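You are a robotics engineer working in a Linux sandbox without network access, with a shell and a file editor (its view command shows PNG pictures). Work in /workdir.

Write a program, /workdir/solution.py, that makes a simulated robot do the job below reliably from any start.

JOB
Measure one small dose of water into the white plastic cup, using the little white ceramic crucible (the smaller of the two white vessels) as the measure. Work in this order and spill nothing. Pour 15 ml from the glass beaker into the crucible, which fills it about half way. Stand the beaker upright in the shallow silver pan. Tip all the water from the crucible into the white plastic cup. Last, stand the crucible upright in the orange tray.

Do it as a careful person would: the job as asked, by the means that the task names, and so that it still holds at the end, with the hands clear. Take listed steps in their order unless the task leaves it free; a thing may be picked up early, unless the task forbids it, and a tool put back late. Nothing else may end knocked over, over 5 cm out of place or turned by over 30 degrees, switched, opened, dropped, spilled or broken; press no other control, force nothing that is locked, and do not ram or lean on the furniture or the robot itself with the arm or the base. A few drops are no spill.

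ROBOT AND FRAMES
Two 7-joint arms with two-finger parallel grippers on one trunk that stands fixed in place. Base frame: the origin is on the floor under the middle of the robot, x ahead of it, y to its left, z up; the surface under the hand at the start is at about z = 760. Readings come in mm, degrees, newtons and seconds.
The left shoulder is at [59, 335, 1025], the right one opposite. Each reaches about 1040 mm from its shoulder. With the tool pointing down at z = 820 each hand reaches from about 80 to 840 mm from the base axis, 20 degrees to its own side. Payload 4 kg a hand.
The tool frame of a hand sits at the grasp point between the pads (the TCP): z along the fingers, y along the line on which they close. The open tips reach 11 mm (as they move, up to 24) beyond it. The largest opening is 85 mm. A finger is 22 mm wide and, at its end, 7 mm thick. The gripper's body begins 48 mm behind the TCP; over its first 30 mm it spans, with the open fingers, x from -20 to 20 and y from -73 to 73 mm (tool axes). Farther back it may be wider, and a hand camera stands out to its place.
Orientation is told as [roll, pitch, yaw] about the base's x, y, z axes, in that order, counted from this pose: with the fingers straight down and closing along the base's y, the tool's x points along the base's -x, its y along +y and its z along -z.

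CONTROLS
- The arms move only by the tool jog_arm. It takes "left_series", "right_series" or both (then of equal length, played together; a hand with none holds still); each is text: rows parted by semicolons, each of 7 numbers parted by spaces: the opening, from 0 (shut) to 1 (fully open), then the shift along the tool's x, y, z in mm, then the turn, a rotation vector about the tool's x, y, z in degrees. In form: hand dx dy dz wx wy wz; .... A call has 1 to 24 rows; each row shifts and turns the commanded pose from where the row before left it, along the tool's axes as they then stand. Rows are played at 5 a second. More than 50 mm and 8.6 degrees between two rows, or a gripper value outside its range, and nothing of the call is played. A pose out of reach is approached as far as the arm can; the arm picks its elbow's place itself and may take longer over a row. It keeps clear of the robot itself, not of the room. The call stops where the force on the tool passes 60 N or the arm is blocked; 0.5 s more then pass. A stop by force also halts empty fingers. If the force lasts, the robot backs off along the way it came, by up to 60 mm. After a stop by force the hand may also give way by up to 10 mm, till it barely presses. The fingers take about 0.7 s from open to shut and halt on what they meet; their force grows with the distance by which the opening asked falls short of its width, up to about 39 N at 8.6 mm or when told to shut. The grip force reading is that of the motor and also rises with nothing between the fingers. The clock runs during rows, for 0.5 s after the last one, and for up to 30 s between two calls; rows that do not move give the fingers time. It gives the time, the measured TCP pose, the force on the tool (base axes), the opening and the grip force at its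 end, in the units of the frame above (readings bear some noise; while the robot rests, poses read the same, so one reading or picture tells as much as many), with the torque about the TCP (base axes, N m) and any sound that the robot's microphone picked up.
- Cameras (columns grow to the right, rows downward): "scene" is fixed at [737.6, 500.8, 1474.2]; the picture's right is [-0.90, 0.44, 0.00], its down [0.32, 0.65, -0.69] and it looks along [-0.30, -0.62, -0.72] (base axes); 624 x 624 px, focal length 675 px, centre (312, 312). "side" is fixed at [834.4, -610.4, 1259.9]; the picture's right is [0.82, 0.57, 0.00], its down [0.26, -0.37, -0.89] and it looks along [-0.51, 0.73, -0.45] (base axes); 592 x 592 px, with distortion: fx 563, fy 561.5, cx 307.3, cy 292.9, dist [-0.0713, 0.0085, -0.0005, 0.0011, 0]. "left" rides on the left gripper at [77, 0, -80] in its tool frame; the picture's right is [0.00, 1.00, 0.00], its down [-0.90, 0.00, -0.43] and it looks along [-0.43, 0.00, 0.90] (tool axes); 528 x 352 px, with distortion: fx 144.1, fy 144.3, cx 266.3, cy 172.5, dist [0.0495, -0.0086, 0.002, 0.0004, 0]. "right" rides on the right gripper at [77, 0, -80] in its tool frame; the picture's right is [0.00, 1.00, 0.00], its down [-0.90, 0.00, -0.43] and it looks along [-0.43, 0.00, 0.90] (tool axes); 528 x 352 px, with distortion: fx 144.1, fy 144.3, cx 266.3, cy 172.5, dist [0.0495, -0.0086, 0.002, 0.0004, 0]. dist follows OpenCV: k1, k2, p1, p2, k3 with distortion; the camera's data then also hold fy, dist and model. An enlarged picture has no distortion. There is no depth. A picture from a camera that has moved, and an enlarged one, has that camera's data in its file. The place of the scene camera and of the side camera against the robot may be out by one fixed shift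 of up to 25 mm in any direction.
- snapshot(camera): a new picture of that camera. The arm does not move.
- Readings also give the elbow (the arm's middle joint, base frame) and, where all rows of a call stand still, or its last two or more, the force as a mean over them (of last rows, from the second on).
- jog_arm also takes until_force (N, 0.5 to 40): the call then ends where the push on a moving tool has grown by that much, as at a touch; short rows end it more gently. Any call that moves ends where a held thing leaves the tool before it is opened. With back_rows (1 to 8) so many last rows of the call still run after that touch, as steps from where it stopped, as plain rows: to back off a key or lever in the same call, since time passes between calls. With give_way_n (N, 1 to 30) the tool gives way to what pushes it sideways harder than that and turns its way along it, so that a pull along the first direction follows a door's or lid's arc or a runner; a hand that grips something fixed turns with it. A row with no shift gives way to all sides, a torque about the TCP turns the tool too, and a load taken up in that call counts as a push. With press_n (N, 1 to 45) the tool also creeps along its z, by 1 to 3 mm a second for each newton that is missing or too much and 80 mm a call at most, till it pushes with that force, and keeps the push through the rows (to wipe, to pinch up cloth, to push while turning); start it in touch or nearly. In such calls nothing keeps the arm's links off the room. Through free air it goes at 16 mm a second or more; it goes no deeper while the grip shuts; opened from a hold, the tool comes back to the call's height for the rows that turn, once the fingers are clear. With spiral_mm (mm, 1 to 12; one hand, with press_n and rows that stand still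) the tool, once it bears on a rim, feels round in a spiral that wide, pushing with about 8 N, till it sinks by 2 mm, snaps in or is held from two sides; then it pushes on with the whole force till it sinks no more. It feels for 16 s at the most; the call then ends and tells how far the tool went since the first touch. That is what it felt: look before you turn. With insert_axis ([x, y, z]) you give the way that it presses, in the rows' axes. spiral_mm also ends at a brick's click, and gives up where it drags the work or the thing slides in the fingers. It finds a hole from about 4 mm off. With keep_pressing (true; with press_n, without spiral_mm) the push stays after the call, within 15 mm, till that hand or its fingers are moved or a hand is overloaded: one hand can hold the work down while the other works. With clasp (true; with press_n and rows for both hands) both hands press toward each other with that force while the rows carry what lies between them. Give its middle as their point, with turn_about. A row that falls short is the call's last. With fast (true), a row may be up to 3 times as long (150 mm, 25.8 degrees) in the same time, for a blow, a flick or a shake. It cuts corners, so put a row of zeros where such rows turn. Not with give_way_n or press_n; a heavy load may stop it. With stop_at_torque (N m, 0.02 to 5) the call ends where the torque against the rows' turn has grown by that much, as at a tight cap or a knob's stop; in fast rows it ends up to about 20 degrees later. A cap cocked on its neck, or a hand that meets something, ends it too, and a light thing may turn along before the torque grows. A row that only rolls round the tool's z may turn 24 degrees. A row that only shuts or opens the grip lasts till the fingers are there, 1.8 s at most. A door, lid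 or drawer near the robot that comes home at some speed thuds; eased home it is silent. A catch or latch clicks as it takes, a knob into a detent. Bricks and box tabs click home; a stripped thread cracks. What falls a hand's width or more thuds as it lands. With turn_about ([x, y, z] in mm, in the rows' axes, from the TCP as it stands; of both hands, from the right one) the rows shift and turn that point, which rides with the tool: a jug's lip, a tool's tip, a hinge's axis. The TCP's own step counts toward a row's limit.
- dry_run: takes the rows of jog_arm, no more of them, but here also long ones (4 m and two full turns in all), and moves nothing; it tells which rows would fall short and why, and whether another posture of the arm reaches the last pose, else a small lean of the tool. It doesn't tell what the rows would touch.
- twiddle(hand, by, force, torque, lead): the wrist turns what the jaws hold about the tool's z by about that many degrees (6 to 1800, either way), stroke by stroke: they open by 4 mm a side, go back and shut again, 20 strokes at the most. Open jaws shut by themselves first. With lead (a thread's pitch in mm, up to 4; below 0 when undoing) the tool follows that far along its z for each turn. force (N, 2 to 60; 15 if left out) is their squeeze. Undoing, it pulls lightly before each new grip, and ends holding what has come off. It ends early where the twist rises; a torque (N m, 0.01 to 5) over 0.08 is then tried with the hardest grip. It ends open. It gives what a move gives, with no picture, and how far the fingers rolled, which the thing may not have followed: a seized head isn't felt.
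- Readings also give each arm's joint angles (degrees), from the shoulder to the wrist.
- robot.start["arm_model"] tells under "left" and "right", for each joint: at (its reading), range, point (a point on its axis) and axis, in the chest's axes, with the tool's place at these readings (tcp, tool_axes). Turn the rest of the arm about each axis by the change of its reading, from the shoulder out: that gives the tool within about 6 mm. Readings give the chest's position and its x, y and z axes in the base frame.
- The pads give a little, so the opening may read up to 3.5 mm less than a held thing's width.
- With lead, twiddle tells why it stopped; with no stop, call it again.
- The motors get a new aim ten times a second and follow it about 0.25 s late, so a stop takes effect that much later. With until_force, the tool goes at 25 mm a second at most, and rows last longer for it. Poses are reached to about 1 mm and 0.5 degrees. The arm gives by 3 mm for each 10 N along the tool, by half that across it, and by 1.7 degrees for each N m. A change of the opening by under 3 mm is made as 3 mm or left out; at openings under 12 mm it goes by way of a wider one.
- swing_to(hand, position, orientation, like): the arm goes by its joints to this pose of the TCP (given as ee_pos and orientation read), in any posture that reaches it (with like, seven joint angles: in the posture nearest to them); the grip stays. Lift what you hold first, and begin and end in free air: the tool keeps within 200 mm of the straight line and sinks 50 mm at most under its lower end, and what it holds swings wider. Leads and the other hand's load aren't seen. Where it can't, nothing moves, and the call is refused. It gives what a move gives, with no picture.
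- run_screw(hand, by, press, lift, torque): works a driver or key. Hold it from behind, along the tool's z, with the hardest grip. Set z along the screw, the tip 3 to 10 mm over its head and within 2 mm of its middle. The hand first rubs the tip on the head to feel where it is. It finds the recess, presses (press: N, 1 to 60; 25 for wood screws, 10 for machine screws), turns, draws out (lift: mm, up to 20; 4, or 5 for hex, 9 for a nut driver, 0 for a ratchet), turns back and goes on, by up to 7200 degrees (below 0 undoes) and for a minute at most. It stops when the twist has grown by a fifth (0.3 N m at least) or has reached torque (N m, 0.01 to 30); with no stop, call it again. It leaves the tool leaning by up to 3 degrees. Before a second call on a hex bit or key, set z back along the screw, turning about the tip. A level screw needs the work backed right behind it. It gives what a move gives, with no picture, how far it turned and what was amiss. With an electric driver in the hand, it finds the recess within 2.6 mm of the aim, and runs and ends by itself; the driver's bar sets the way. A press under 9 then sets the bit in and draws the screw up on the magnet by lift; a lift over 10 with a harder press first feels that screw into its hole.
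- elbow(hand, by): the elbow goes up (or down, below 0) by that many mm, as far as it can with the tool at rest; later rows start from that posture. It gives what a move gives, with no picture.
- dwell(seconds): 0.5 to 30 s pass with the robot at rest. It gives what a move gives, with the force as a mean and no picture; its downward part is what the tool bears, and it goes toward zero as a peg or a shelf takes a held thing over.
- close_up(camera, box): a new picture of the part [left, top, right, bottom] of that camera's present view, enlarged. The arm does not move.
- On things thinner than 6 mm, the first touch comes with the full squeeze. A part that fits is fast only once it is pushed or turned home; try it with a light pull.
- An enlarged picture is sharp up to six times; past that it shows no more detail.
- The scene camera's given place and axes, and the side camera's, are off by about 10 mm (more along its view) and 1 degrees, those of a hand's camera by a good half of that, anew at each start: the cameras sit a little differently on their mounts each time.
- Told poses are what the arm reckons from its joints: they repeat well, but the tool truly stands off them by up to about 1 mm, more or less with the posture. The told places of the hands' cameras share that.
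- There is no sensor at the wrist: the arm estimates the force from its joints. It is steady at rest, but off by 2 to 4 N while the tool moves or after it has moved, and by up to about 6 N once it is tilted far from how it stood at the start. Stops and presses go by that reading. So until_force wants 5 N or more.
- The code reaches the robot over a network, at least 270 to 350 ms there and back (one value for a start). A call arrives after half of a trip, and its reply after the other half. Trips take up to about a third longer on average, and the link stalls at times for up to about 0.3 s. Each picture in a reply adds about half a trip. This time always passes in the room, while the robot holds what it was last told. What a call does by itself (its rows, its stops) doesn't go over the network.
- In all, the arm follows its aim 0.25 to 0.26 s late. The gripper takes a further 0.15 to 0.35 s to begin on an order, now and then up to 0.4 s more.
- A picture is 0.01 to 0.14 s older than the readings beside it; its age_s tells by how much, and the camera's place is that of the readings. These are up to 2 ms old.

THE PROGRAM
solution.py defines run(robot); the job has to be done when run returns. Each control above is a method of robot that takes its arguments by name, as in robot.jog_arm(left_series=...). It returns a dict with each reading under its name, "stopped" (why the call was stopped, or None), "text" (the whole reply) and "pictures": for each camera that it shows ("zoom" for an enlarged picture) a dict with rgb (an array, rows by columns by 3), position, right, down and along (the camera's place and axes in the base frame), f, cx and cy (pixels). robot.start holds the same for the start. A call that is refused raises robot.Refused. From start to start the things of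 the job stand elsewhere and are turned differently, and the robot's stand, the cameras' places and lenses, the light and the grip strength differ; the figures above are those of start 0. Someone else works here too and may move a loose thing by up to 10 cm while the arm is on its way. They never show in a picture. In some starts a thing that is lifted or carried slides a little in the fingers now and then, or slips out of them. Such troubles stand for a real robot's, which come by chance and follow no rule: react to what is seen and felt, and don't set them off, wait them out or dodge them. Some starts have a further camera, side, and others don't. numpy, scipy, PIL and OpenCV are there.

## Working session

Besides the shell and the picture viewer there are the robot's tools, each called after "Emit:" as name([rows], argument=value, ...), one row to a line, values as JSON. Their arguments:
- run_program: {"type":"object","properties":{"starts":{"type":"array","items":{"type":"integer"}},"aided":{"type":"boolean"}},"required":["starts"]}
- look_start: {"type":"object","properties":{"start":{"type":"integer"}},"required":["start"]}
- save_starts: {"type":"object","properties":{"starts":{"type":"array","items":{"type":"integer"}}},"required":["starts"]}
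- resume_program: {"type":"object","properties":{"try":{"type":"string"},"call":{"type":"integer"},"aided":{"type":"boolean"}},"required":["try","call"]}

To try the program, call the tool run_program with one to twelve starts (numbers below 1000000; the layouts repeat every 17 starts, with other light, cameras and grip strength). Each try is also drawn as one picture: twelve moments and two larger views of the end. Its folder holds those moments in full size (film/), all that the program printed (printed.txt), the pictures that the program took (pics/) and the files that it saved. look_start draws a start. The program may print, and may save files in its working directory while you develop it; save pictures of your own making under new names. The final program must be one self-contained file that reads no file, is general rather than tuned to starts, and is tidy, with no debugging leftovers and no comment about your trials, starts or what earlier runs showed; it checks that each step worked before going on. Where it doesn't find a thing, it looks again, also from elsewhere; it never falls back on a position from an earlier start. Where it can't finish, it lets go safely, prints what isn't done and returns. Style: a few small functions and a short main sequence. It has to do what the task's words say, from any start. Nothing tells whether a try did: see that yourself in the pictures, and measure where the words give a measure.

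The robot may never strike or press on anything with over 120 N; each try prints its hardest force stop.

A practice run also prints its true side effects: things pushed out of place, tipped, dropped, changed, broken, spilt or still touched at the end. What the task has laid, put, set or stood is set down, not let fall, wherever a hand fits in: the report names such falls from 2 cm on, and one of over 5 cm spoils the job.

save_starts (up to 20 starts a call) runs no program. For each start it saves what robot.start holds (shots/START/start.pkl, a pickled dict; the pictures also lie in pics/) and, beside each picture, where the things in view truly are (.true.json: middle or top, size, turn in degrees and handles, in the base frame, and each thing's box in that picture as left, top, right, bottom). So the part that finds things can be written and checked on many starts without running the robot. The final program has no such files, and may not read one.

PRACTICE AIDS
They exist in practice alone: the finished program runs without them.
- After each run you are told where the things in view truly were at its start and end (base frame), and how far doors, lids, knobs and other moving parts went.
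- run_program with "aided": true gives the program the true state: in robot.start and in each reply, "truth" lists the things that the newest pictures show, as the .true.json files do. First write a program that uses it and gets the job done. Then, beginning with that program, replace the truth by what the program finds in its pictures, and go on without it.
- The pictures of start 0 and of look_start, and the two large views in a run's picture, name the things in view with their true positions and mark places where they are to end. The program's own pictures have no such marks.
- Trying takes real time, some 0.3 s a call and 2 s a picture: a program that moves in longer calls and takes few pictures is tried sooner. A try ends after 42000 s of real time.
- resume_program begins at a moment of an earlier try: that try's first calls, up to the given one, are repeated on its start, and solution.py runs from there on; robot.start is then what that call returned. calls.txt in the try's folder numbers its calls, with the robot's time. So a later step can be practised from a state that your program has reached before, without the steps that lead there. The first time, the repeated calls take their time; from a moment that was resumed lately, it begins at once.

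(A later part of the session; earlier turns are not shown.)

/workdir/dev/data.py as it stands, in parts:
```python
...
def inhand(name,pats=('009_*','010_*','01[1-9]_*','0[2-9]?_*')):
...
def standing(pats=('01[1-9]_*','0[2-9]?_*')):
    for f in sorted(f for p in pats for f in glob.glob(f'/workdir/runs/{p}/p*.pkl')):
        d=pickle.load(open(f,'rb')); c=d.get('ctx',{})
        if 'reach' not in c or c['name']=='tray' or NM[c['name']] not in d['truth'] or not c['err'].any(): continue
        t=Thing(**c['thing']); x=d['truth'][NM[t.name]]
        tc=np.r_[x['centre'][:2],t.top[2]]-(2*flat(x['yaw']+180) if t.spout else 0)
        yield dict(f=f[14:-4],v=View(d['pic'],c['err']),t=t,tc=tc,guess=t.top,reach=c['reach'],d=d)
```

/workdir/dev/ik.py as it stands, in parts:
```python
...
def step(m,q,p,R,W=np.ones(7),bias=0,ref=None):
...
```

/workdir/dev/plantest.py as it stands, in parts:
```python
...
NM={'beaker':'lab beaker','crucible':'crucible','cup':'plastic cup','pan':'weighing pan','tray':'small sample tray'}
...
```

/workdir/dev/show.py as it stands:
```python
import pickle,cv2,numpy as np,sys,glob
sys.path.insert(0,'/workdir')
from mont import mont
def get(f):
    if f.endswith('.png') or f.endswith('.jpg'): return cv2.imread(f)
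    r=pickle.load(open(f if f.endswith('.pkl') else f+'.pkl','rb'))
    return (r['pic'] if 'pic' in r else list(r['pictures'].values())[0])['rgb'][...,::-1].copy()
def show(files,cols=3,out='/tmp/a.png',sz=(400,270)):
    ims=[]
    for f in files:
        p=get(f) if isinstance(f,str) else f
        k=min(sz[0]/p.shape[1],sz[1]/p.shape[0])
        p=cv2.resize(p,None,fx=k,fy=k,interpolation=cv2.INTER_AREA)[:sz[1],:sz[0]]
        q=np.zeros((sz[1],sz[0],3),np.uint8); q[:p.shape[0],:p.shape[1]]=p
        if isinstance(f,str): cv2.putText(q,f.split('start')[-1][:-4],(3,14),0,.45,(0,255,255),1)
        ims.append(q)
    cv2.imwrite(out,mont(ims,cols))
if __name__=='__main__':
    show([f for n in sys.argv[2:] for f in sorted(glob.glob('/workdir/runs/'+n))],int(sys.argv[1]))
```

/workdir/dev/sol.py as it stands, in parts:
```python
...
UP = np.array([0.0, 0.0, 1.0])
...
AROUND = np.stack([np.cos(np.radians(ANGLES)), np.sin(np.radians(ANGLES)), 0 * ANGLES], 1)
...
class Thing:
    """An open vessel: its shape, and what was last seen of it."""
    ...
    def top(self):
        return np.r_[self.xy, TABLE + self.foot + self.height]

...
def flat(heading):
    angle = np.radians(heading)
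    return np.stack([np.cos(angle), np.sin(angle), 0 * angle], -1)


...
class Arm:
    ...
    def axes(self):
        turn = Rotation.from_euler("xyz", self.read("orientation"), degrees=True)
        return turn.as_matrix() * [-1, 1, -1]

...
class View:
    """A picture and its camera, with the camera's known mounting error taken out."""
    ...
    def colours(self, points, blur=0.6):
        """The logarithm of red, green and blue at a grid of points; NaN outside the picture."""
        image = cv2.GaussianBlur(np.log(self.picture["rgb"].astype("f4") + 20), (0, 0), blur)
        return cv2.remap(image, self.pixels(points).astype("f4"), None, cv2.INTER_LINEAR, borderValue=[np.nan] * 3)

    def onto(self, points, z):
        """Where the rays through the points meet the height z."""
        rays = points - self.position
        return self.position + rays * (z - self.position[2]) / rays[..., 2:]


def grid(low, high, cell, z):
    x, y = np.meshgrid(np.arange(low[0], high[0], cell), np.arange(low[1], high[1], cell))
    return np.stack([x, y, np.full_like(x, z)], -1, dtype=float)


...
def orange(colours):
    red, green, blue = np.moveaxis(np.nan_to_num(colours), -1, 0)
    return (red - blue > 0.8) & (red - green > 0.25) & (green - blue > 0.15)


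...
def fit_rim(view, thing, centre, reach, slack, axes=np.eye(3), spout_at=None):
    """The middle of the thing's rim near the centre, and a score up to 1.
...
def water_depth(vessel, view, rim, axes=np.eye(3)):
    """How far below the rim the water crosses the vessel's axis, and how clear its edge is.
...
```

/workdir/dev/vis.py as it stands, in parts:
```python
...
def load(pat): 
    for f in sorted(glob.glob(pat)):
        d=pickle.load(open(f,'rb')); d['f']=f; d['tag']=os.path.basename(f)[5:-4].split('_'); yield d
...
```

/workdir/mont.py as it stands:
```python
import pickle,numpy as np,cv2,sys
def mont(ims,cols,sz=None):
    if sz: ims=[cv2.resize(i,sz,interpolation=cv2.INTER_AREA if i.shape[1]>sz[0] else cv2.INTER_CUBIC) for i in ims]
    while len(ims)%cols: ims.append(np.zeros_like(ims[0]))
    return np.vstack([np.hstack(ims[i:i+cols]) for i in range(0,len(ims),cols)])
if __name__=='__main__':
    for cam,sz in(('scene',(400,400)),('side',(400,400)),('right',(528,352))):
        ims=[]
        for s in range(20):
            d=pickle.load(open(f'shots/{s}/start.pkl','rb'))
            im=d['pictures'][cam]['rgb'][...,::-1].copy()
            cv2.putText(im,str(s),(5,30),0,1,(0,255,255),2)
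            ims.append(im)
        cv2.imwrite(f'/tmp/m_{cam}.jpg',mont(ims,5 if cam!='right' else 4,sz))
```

View /workdir/runs/020_start21/film.png

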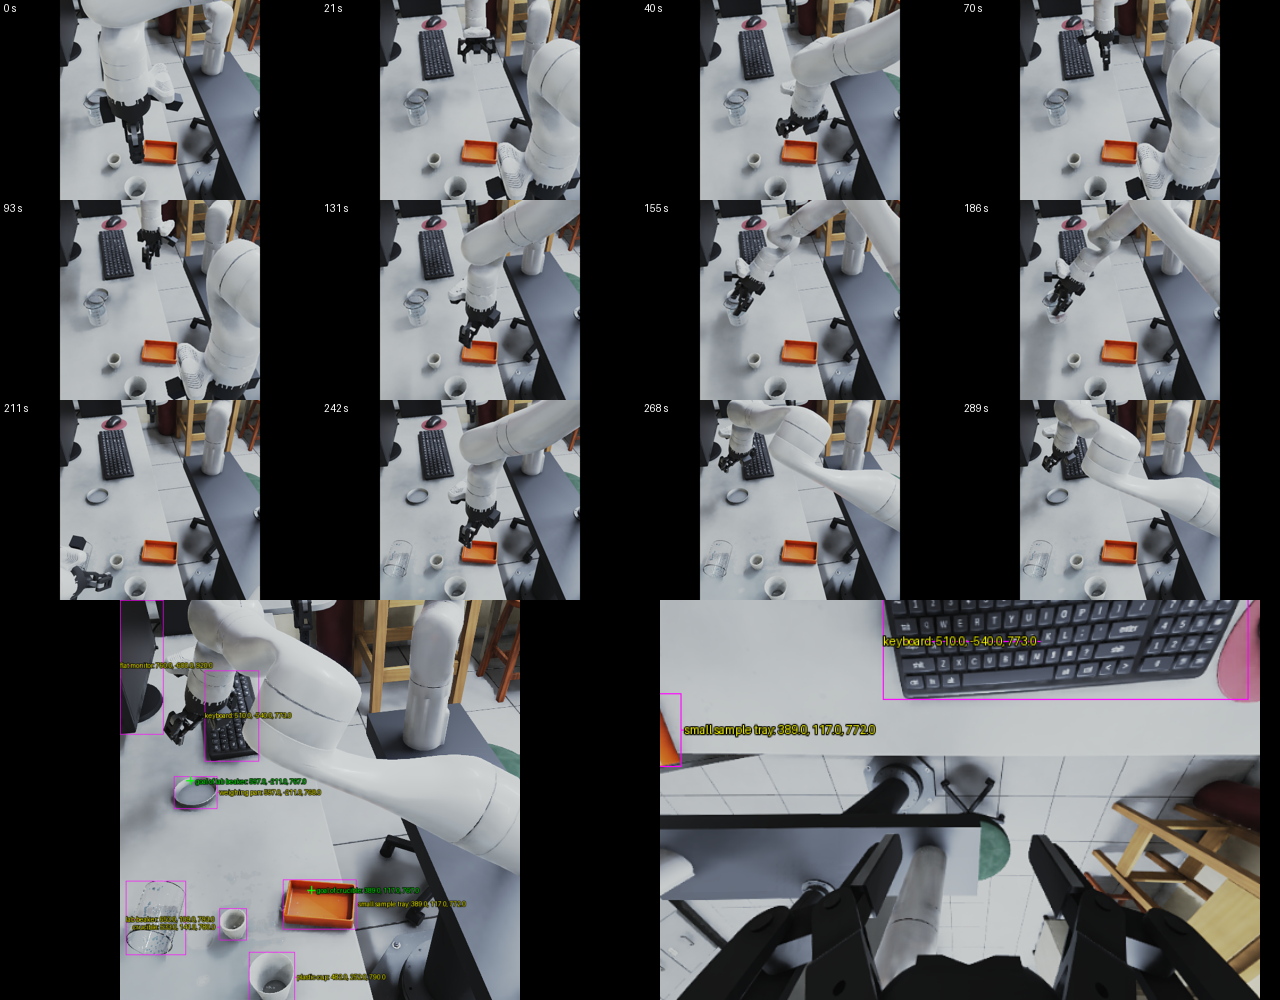

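```bash
cd /workdir; for r in runs/020_*; do echo -n "${r#*start}: "; grep -E "BURST|CONTENT|LOSS" $r/ev.txt | grep measure_out | cut -d' ' -f4- | sed 's/CONTENT/C/g; s/BURST/B/g; s/brim.*//' | tr '\n' '|' ; grep "stand grip beaker" $r/ev.txt | tail -1 | sed 's/.*slide/slide/'; done; echo; grep -E "measure_out" runs/020_start103/ev.txt | cut -c1-150; echo;  grep -E "plan|RAISE|touch" runs/020_start121/ev.txt | cut -c1-110; echo; grep -E "tray" runs/020_start123/ev.txt | cut -c1-130; tail -4 runs/020_start120/log.txt | cut -c1-200; tail -2 runs/020_start120/ev.txt
```

```text
10: 103: C 0.0 29.7(-3)|B [6.7 7.  7.3 7.6 8.  8.3] |C 0.0 15.2(31)|LOSS 13.7|B [4.3 4.5] |C 0.0 13.8(31)|LOSS 4.6|slide [3.6 0.  2.9] tw -3 w 69.9 err [3.1 0.1 2.3] tilt 0/0 lvl 49.2
116: C 0.0 21.7(0)|B [6.7 7.  7.3 7.6 8.  8.3] |C 12.0 15.7(121)|B [5.1 5.3 5.5] |C 14.0 13.2(125)|slide [2.3 0.  4.8] tw 0 w 70.0 err [2.3 0.5 4.2] tilt 0/0 lvl 49.0
117: C 0.0 8.9(0)|B [6.7 7.  7.3 7.6 8.  8.3] |C 12.4 15.2(129)|B [4.9 5.  5.2] |C 14.6 12.6(131)|slide [0.2 0.  2.2] tw 0 w 69.8 err [-0.1  1.1  2.3] tilt 0/-0 lvl 50.0
120: C 0.0 6.6(3)|B [6.7 7.  7.3 7.6 8.  8.3] |C 14.0 13.2(126)|slide [-0.9  0.  -2. ] tw 0 w 70.0 err [-0.9 -0.2 -1.2] tilt 0/-0 lvl 50.2
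121: C 0.0 19.4(4)|B [6.7 7.  7.3 7.6 8.  8.3] |C 13.2 14.2(113)|B [4.7 4.9] |C 13.2 14.2(121)|B [6.7 6.9] |C 13.5 13.8(120)|B [8.  8.2] |C 15.1 12.0(109)|slide [-0.5  0.  -1.7] tw 12 w 67.5 err [-2.1  0.4 -0.4] tilt 5/-0 lvl 54.9
122: C 0.0 8.5(-1)|B [6.7 7.  7.3 7.6 8.  8.3] |C 13.6 13.7(111)|B [4.3 4.5] |C 15.0 12.1(118)|slide [-0.3  0.  -0.3] tw 3 w 69.9 err [ 1.   2.3 -0.1] tilt 0/0 lvl 50.5
123: C 0.0 4.0(2)|B [6.7 7.  7.3 7.6 8.  8.3] |C 6.4 22.8(90)|B [7.5 7.8 8.  8.3 8.6] |C 14.7 12.5(111)|slide [-5.9  0.  -8.6] tw 15 w 68.0 err [-2.5 -0.9 -1.9] tilt 5/0 lvl 56.4
124: C 0.0 25.9(1)|B [6.7 7.  7.3 7.6 8.  8.3] |C 12.6 15.0(96)|B [5.3 5.7] |C 15.8 11.1(110)|slide [ 0.7  0.  -0.6] tw 0 w 70.0 err [-0.7  0.3 -0.9] tilt 0/0 lvl 50.0
125: C 0.0 27.1(2)|B [6.7 7.  7.3 7.6 8.  8.3] |C 3.0 27.6(97)|B [8.3 8.6 8.9 9.2 9.5 9.8] |C 14.5 12.6(119)|slide [-1.   0.  -3.4] tw -6 w 68.9 err [-2.9 -0.2 -0.9] tilt 2/0 lvl 52.6
21: 6: C 0.0 28.5(1)|B [6.7 7.  7.3 7.6 8.  8.3] |C 12.8 14.6(120)|B [5.1 5.4] |C 14.5 12.6(128)|slide [-0.7  0.  -1.3] tw 0 w 70.1 err [-0.5  0.5 -1.6] tilt 0/-0 lvl 49.6

83 168 measure_out sight r crucible OK sc 0.43 [549.1  52.8] err [-1.9 -0.2] dz -0.6 
84 168 measure_out grip beaker sc 0.42 slide [3.2 0.  2.5] tw 0 w 69.9 err [ 3.1 -0.5  1.6] tilt 0/-0 lvl 44.8
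86 172 measure_out grip beaker sc 0.45 slide [2.8 0.  2.9] tw 0 w 69.9 err [ 4.1 -0.5  2.8] tilt 30/30 
90 182 measure_out sight r crucible OK sc 0.32 [550.8  53.1] err [-0.2  0.1] dz -5.8 
90 182 measure_out CONTENT 0.0 29.7(-3)
91 182 measure_out grip beaker sc 0.46 slide [3.  0.  2.2] tw 0 w 69.9 err [ 3.6 -0.4  1.2] tilt 15/16 
93 187 measure_out sight r crucible OK sc 0.34 [548.8  53.8] err [-2.2  0.8] dz -2.7 
93 187 measure_out/burst BURST [6.7 7.  7.3 7.6 8.  8.3] brim 49.7 [45.  45.2]
97 197 measure_out sight r crucible OK sc 0.28 [549.5  53.3] err [-1.5  0.3] dz -8.3 
97 197 measure_out CONTENT 0.0 15.2(31)
99 200 measure_out grip beaker sc 0.42 slide [3.3 0.  2.3] tw 0 w 69.9 err [ 4.2 -0.4  2.1] tilt 0/-0 lvl 49.0
99 200 measure_out LOSS 13.7
100 200 measure_out grip beaker sc 0.42 slide [3.2 0.  2.9] tw 0 w 69.9 err [ 4.1 -0.9  1.7] tilt 0/-0 lvl 48.8
102 207 measure_out sight r crucible OK sc 0.33 [548.2  53.6] err [-2.8  0.6] dz -0.7 
102 207 measure_out/burst BURST [4.3 4.5] brim 52.1 [49.]
106 216 measure_out sight r crucible OK sc 0.30 [549.3  53.4] err [-1.7  0.4] dz -5.8 
106 216 measure_out CONTENT 0.0 13.8(31)
108 219 measure_out grip beaker sc 0.42 slide [-0.2  0.   2.6] tw 0 w 69.9 err [ 1.1 -0.3  0.6] tilt 0/0 lvl 50.4
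108 219 measure_out LOSS 4.6

55 101  plan left cost 437.11 lee -599 lean 0 (0 h-45) (40 h6) (-20 h96) (-20 h-24)
55 101  plan right cost 75.20 lee -70 lean 40 (0 h45) (40 h6) (-20 h-54) (0 h-54)
55 101  plan left cost 0.47 lee 24 lean 45 (0 h-45) (0 h5) (-20 h5)
55 101  plan right cost 0.46 lee 24 lean 45 (0 h45) (0 h-25) (0 h-25)
57 115  plan right cost 0.36 lee 24 lean 45 (0 h-25) (0 h-25)
73 146  plan right cost 0.19 lee 23 lean 44.70017452371545 (0 h-25)
83 169 stand/touch_down touch 2.1 stopped in row 13 (right hand): the force on the tool changed by as much as 
92 190  plan left cost 141.87 lee -278 lean 10 (0 h-45) (0 h6) (0 h96) (20 h-69)
92 190  plan right cost 0.90 lee 15 lean 30 (0 h45) (40 h6) (0 h66) (0 h51)
94 200  plan right cost 0.80 lee 15 lean 30 (40 h6) (0 h66) (0 h51)
114 235  plan right cost 0.46 lee 18 lean 30.00003778752033 (0 h-23) (20 h-38)
154 299  plan right cost 0.29 lee 17 lean 30.00003778752033 (20 h-38)
166 322 stand/touch_down touch 2.1 stopped in row 15 (right hand): the force on the tool changed by as much as
183 353  plan left cost 1.12 lee 13 lean 45 (0 h-45) (0 h5) (0 h80) (0 h80)
183 353  plan right cost 1.42 lee 10 lean 35 (0 h45) (0 h75) (20 h165) (0 h75)
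185 369  plan left cost 1.02 lee 13 lean 45 (0 h4) (0 h79) (0 h79)
201 403  plan left cost 0.78 lee 14 lean 44.90109083805445 (0 h79) (0 h79)
218 442  plan left cost 0.30 lee 15 lean 44.90109083805445 (0 h79)
228 461 stand/touch_down touch -0.6 stopped in row 15 (left hand): the force on the tool changed by as much as

13 31 survey sight l tray no sc -3.15 [388. 120.] err [-1.  3.]  
21 40 survey sight l tray OK sc 0.86 [392.8 116.5] err [ 3.8 -0.5] dz 0.0 
27 48 survey sight l tray OK sc 0.85 [387.4 116. ] err [-1.6 -1. ] dz 0.0 
39 70 survey sight r tray no sc -2.67 [389.8 117.3] err [0.8 0.3]  
45 78 survey sight r tray no sc -1.00 [389.8 117.3] err [0.8 0.3]  
51 85 survey sight r tray OK sc 0.91 [391.2 119. ] err [2.2 2. ] dz 0.0 
164 336 stand sight l tray no sc 0.03 [387.8 117.4] err [-1.2  0.4]  
164 336 stand RAISE Moved the tray is not where it was
167 339 find sight l tray no sc 0.03 [387.8 117.4] err [-1.2  0.4]  
169 339 find guess tray [402. 112.] [389. 117.]
170 339 find sight l tray no sc 0.07 [402. 112.] err [13. -5.]  
173 345 find sight l tray no sc 0.09 [387.8 117.4] err [-1.2  0.4]  
175 345 find guess tray [402. 112.] [389. 117.]
176 345 find sight l tray no sc 0.07 [402. 112.] err [13. -5.]  
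179 351 find sight l tray no sc 0.21 [387.8 117.4] err [-1.2  0.4]  
181 351 find guess tray [402. 110.] [389. 117.]
182 351 find sight l tray no sc 0.19 [402. 110.] err [13. -7.]  
187 362 find sight l tray OK sc 0.51 [393.6 116.8] err [ 4.6 -0.2] dz 0.0 
192 374 stand sight l tray no sc 0.17 [393.6 116.8] err [ 4.6 -0.2]  
192 374 stand RAISE Moved the tray is not where it was
195 376 find sight l tray no sc 0.19 [393.6 116.8] err [ 4.6 -0.2]  
197 376 find guess tray [402. 108.] [389. 117.]
198 376 find sight l tray no sc -0.04 [402. 108.] err [13. -9.]  
201 383 find sight l tray no sc 0.20 [393.6 116.8] err [ 4.6 -0.2]  
203 383 find guess tray [402. 108.] [389. 117.]
204 383 find sight l tray OK sc 0.28 [394.7 115.4] err [ 5.7 -1.6] dz 0.0 
207 389 stand sight l tray OK sc 0.90 [389.2 116.9] err [ 0.2 -0.1] dz 0.0 
220 410 stand/find sight l tray OK sc 0.90 [388.5 117.2] err [-0.5  0.2] dz 0.0 
189 401.1  swing_to left [400.0, 149.4, 909.8] [-0.3, 4.9, 135.0] [81.8, 49.3, 94.9, 116.0, 124.3, -75.5, -102.6] 57.1 [0.7, -0.3, 0.7] None 
190 402.5  swing_to left [400.1, 149.6, 909.8] [-0.3, 4.8, 135.0] [81.1, 55.7, 100.9, 116.0, 120.6, -82.9, -98.2] 57.1 [0.5, -1.7, -0.8] None 
191 404.2  jog_arm left [364.6, 219.5, 910.1] [0.3, 4.7, 139.5] [78.1, 51.4, 105.9, 125.5, 125.3, -79.5, -89.6] 57.1 [0.6, -1.7, -1.2] None 
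192 407.0  jog_arm left [330.1, 419.7, 1001.6] [-0.4, -0.2, -179.8] [51.3, 42.6, 117.6, 116.7, 143.4, -86.7, -103.9] 57.1 [-0.6, -0.3, 0.0] None 
182 388 stand/find sight l tray OK sc 0.91 [700.5 166.1] err [0.5 0.1] dz 0.0 
192 407  REFUSED swing_to it found no way there; nothing moved
```

```bash
cd /workdir; python3 dev/show.py 3 '020_start123/p164*' '020_start123/p187*' '020_start123/p207*' '020_start103/p097*' '020_start103/p106*' '020_start121/p155*'; grep plan runs/020_start123/ev.txt | tail -12 | cut -c1-100
```

```text
103 200  plan left cost 0.28 lee 17 lean 39.900171774979924 (0 h-87)
124 244  plan left cost 1.12 lee 14 lean 35 (0 h-45) (0 h-115) (20 h-85) (0 h-100)
124 244  plan right cost 223.70 lee -362 lean 55 (0 h45) (0 h75) (20 h-30) (0 h-15)
126 258  plan left cost 1.03 lee 14 lean 35 (0 h-115) (20 h-85) (0 h-100)
142 291  plan left cost 0.71 lee 15 lean 34.80065435436402 (20 h-85) (0 h-115)
161 332  plan left cost 0.32 lee 15 lean 34.80065435436402 (0 h-114)
170 339 find plan left cost 0.03 lee 46 lean 34.80065435436402 (0 h-114)
176 345 find plan left cost 0.03 lee 44 lean 34.80065435436402 (0 h-114)
182 351 find plan left cost 0.76 lee 4 lean 34.80065435436402 (20 h-45)
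187 362  plan left cost 0.52 lee 11 lean 34.80065435436402 (20 h-120)
198 376 find plan left cost 0.04 lee 44 lean 34.80065435436402 (0 h-120)
204 383  plan left cost 0.34 lee 14 lean 34.80065435436402 (0 h-90)
```

View /tmp/a.png

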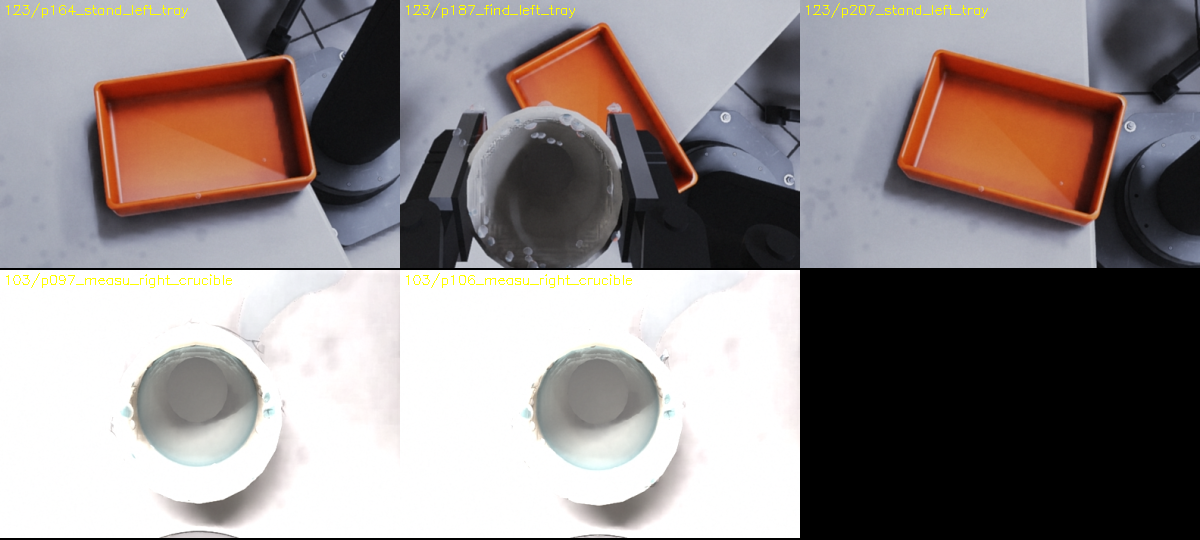

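```bash
cd /workdir/dev; cat > tray2.py <<'E'
from data import *
import sol
def fit2(view,tray,k):
    points = grid(tray.xy - 130, tray.xy + 130, 1, tray.top[2])
    m=[orange(view.colours(points - d * UP)).astype('u1') for d in (0,tray.height-2)]
    if k: m=[cv2.morphologyEx(x,cv2.MORPH_CLOSE,cv2.getStructuringElement(cv2.MORPH_ELLIPSE,(k,k))) for x in m]
    covered=(m[0]&m[1])>0
    if not covered.any(): return tray.top,0,0
    patches = cv2.connectedComponents(covered.astype("u1"))[1]
    footprint = points[patches == np.bincount(patches[covered]).argmax()]
    middle, sides, angle = cv2.minAreaRect(footprint[:, :2].astype("f4"))
    misfit = np.abs(np.sort(sides) - 2 * np.sort(tray.half) - 2 * tray.radius).max()
    return np.r_[middle, tray.top[2]], angle + 90 * (sides[1] > sides[0]), 1 - misfit / 15
R=defaultdict(list)
for f in sorted(glob.glob('/workdir/runs/0[12][029]_*/p*_tray.pkl')):
    d=pickle.load(open(f,'rb')); c=d.get('ctx',{})
    if 'reach' not in c: continue
    t=Thing(**c['thing']); v=View(d['pic'],c['err']); tc=d['truth'][NM['tray']]['centre'][:2]
    for k in(0,15,31):
        p,h,sc=fit2(v,t,k); R[k,bool(c['err'].any())]+=[(sc,np.linalg.norm(p[:2]-tc))]
        if '123/p1[678]' and '123/p16' in f: print(f[-40:],k,'%.2f'%sc,p[:2]-tc)
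for k,r in sorted(R.items()):
    r=np.array(r); ok=r[:,0]>.25; print(k,len(r),ok.sum(),np.sort(r[ok,1])[-4:],np.median(r[ok,1]))
E
python3 tray2.py
cat > lvl8.py <<'E'
from data import *
def wd(vessel, view, rim, sat, axes=np.eye(3)):
    depths = vessel.height * np.arange(0.1, 0.8, 0.002)[:, None, None]
    spokes = AROUND @ axes.T
    spokes -= axes[:, 2] * spokes[:, 2:] / axes[2, 2]
    inside, outside = (rim - depths * axes[:, 2] + (vessel.bore - vessel.taper * depths + side) * spokes for side in (-0.4, 0.4))
    a=view.colours(inside, blur=1.0); step = a - view.colours(outside, blur=1.0)
    signs = step[..., 2] - step[..., 0]
    if vessel.name == "crucible":
        hidden = np.linalg.norm(view.onto(outside, rim[2]) - rim, axis=2) > vessel.bore
        signs += np.where(hidden, np.nan, 0.2 * np.maximum(step[..., 2], 0))
    if sat: signs[a.max(2)>np.log(270)]=np.nan
    scores = np.nansum(np.clip(signs, -0.15, 0.15), 1) / (np.isfinite(signs).sum(1) + 10)
    return '%.1f(%.0f)'%(depths.flat[scores.argmax()], 1000*scores.max())
for x in standing(('020_start103',)):
    if x['t'].name=='crucible' and ('measu' in x['f'] or 'take' in x['f']):
        c,sc=fit_rim(x['v'],x['t'],x['guess'],15,7); print(x['f'],c-x['tc'],wd(x['t'],x['v'],c,0),wd(x['t'],x['v'],c,1),'true rim',wd(x['t'],x['v'],x['v'].onto(c,800.),0),wd(x['t'],x['v'],x['v'].onto(c,800.),1))
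E
python3 lvl8.py; grep -E "CONTENT|BURST" ../runs/020_start103/ev.txt; python3 - <<'E'
import sys; sys.path.insert(0,'/workdir/dev')
from data import *
for x in list(inhand('crucible',('020_start103',)))[:4]:
    c,sc=fit_rim(x['v'],x['t'],x['guess'],12,11,x['ax']); print(x['f'],water_depth(x['t'],x['v'],c,x['ax']))
E
```

```text
ns/020_start123/p164_stand_left_tray.pkl 0 0.03 [ 3.9 -8.8]
ns/020_start123/p164_stand_left_tray.pkl 15 0.84 [-0.6  0. ]
ns/020_start123/p164_stand_left_tray.pkl 31 0.84 [-0.6  0. ]
uns/020_start123/p167_find_left_tray.pkl 0 0.03 [ 3.9 -8.8]
uns/020_start123/p167_find_left_tray.pkl 15 0.86 [-0.6  0.2]
uns/020_start123/p167_find_left_tray.pkl 31 0.86 [-0.5  0.5]
(0, False) 148 120 [20.1 20.5 22.9 27.1] 6.774598642702334
(0, True) 71 58 [3.1 3.1 4.6 5.9] 0.9984187429560076
(15, False) 148 124 [20.5 22.9 23.  27.1] 6.787433778786239
(15, True) 71 71 [3.  3.  3.1 3.1] 0.8974584636768288
(31, False) 148 124 [20.5 22.9 23.  27.1] 6.787433778786239
(31, True) 71 71 [3.  3.  3.1 3.1] 0.8974584636768288
020_start103/p083_measu_right_crucible [-1.9 -0.2 -0.6] 28.2(-1) 28.2(-1) true rim 28.4(-1) 28.4(-1)
020_start103/p090_measu_right_crucible [ 1.7  0.4 -5.8] 29.7(-3) 25.0(0) true rim 29.7(-2) 26.4(0)
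020_start103/p093_measu_right_crucible [ 0.6  1.2 -2.7] 29.8(3) 4.1(4) true rim 29.6(3) 4.1(5)
020_start103/p097_measu_right_crucible [ 1.3  0.7 -8.3] 15.2(31) 8.9(35) true rim 16.7(49) 16.7(49)
020_start103/p102_measu_right_crucible [-2.1  0.7 -0.7] 14.7(74) 14.7(74) true rim 14.8(72) 14.8(72)
020_start103/p106_measu_right_crucible [ 0.2  0.6 -5.8] 13.8(31) 7.0(39) true rim 14.9(41) 14.9(41)
020_start103/p140_take_left_crucible [-0.8 -0.3  1.6] 12.2(125) 12.2(125) true rim 12.1(126) 12.1(126)
020_start103/p142_take_left_crucible [-1.2 -0.2  1.7] 12.2(126) 12.2(126) true rim 11.9(126) 11.9(126)
020_start103/p145_take_left_crucible [-0.8 -0.6  2.1] 12.1(131) 12.1(131) true rim 11.0(132) 11.0(132)
90 182 measure_out CONTENT 0.0 29.7(-3)
93 187 measure_out/burst BURST [6.7 7.  7.3 7.6 8.  8.3] brim 49.7 [45.  45.2]
97 197 measure_out CONTENT 0.0 15.2(31)
102 207 measure_out/burst BURST [4.3 4.5] brim 52.1 [49.]
106 216 measure_out CONTENT 0.0 13.8(31)
168 361 tip_out CONTENT 0.0 26.4(5)
020_start103/p148_take_left_crucible (np.float64(11.920000000000005), np.float64(0.133726926950308))
020_start103/p150_take_left_crucible (np.float64(11.840000000000007), np.float64(0.13309628413273739))
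020_start103/p152_take_left_crucible (np.float64(11.840000000000007), np.float64(0.12532881223238432))
020_start103/p156_tip_o_left_crucible (np.float64(11.600000000000005), np.float64(0.12965288895827073))
```

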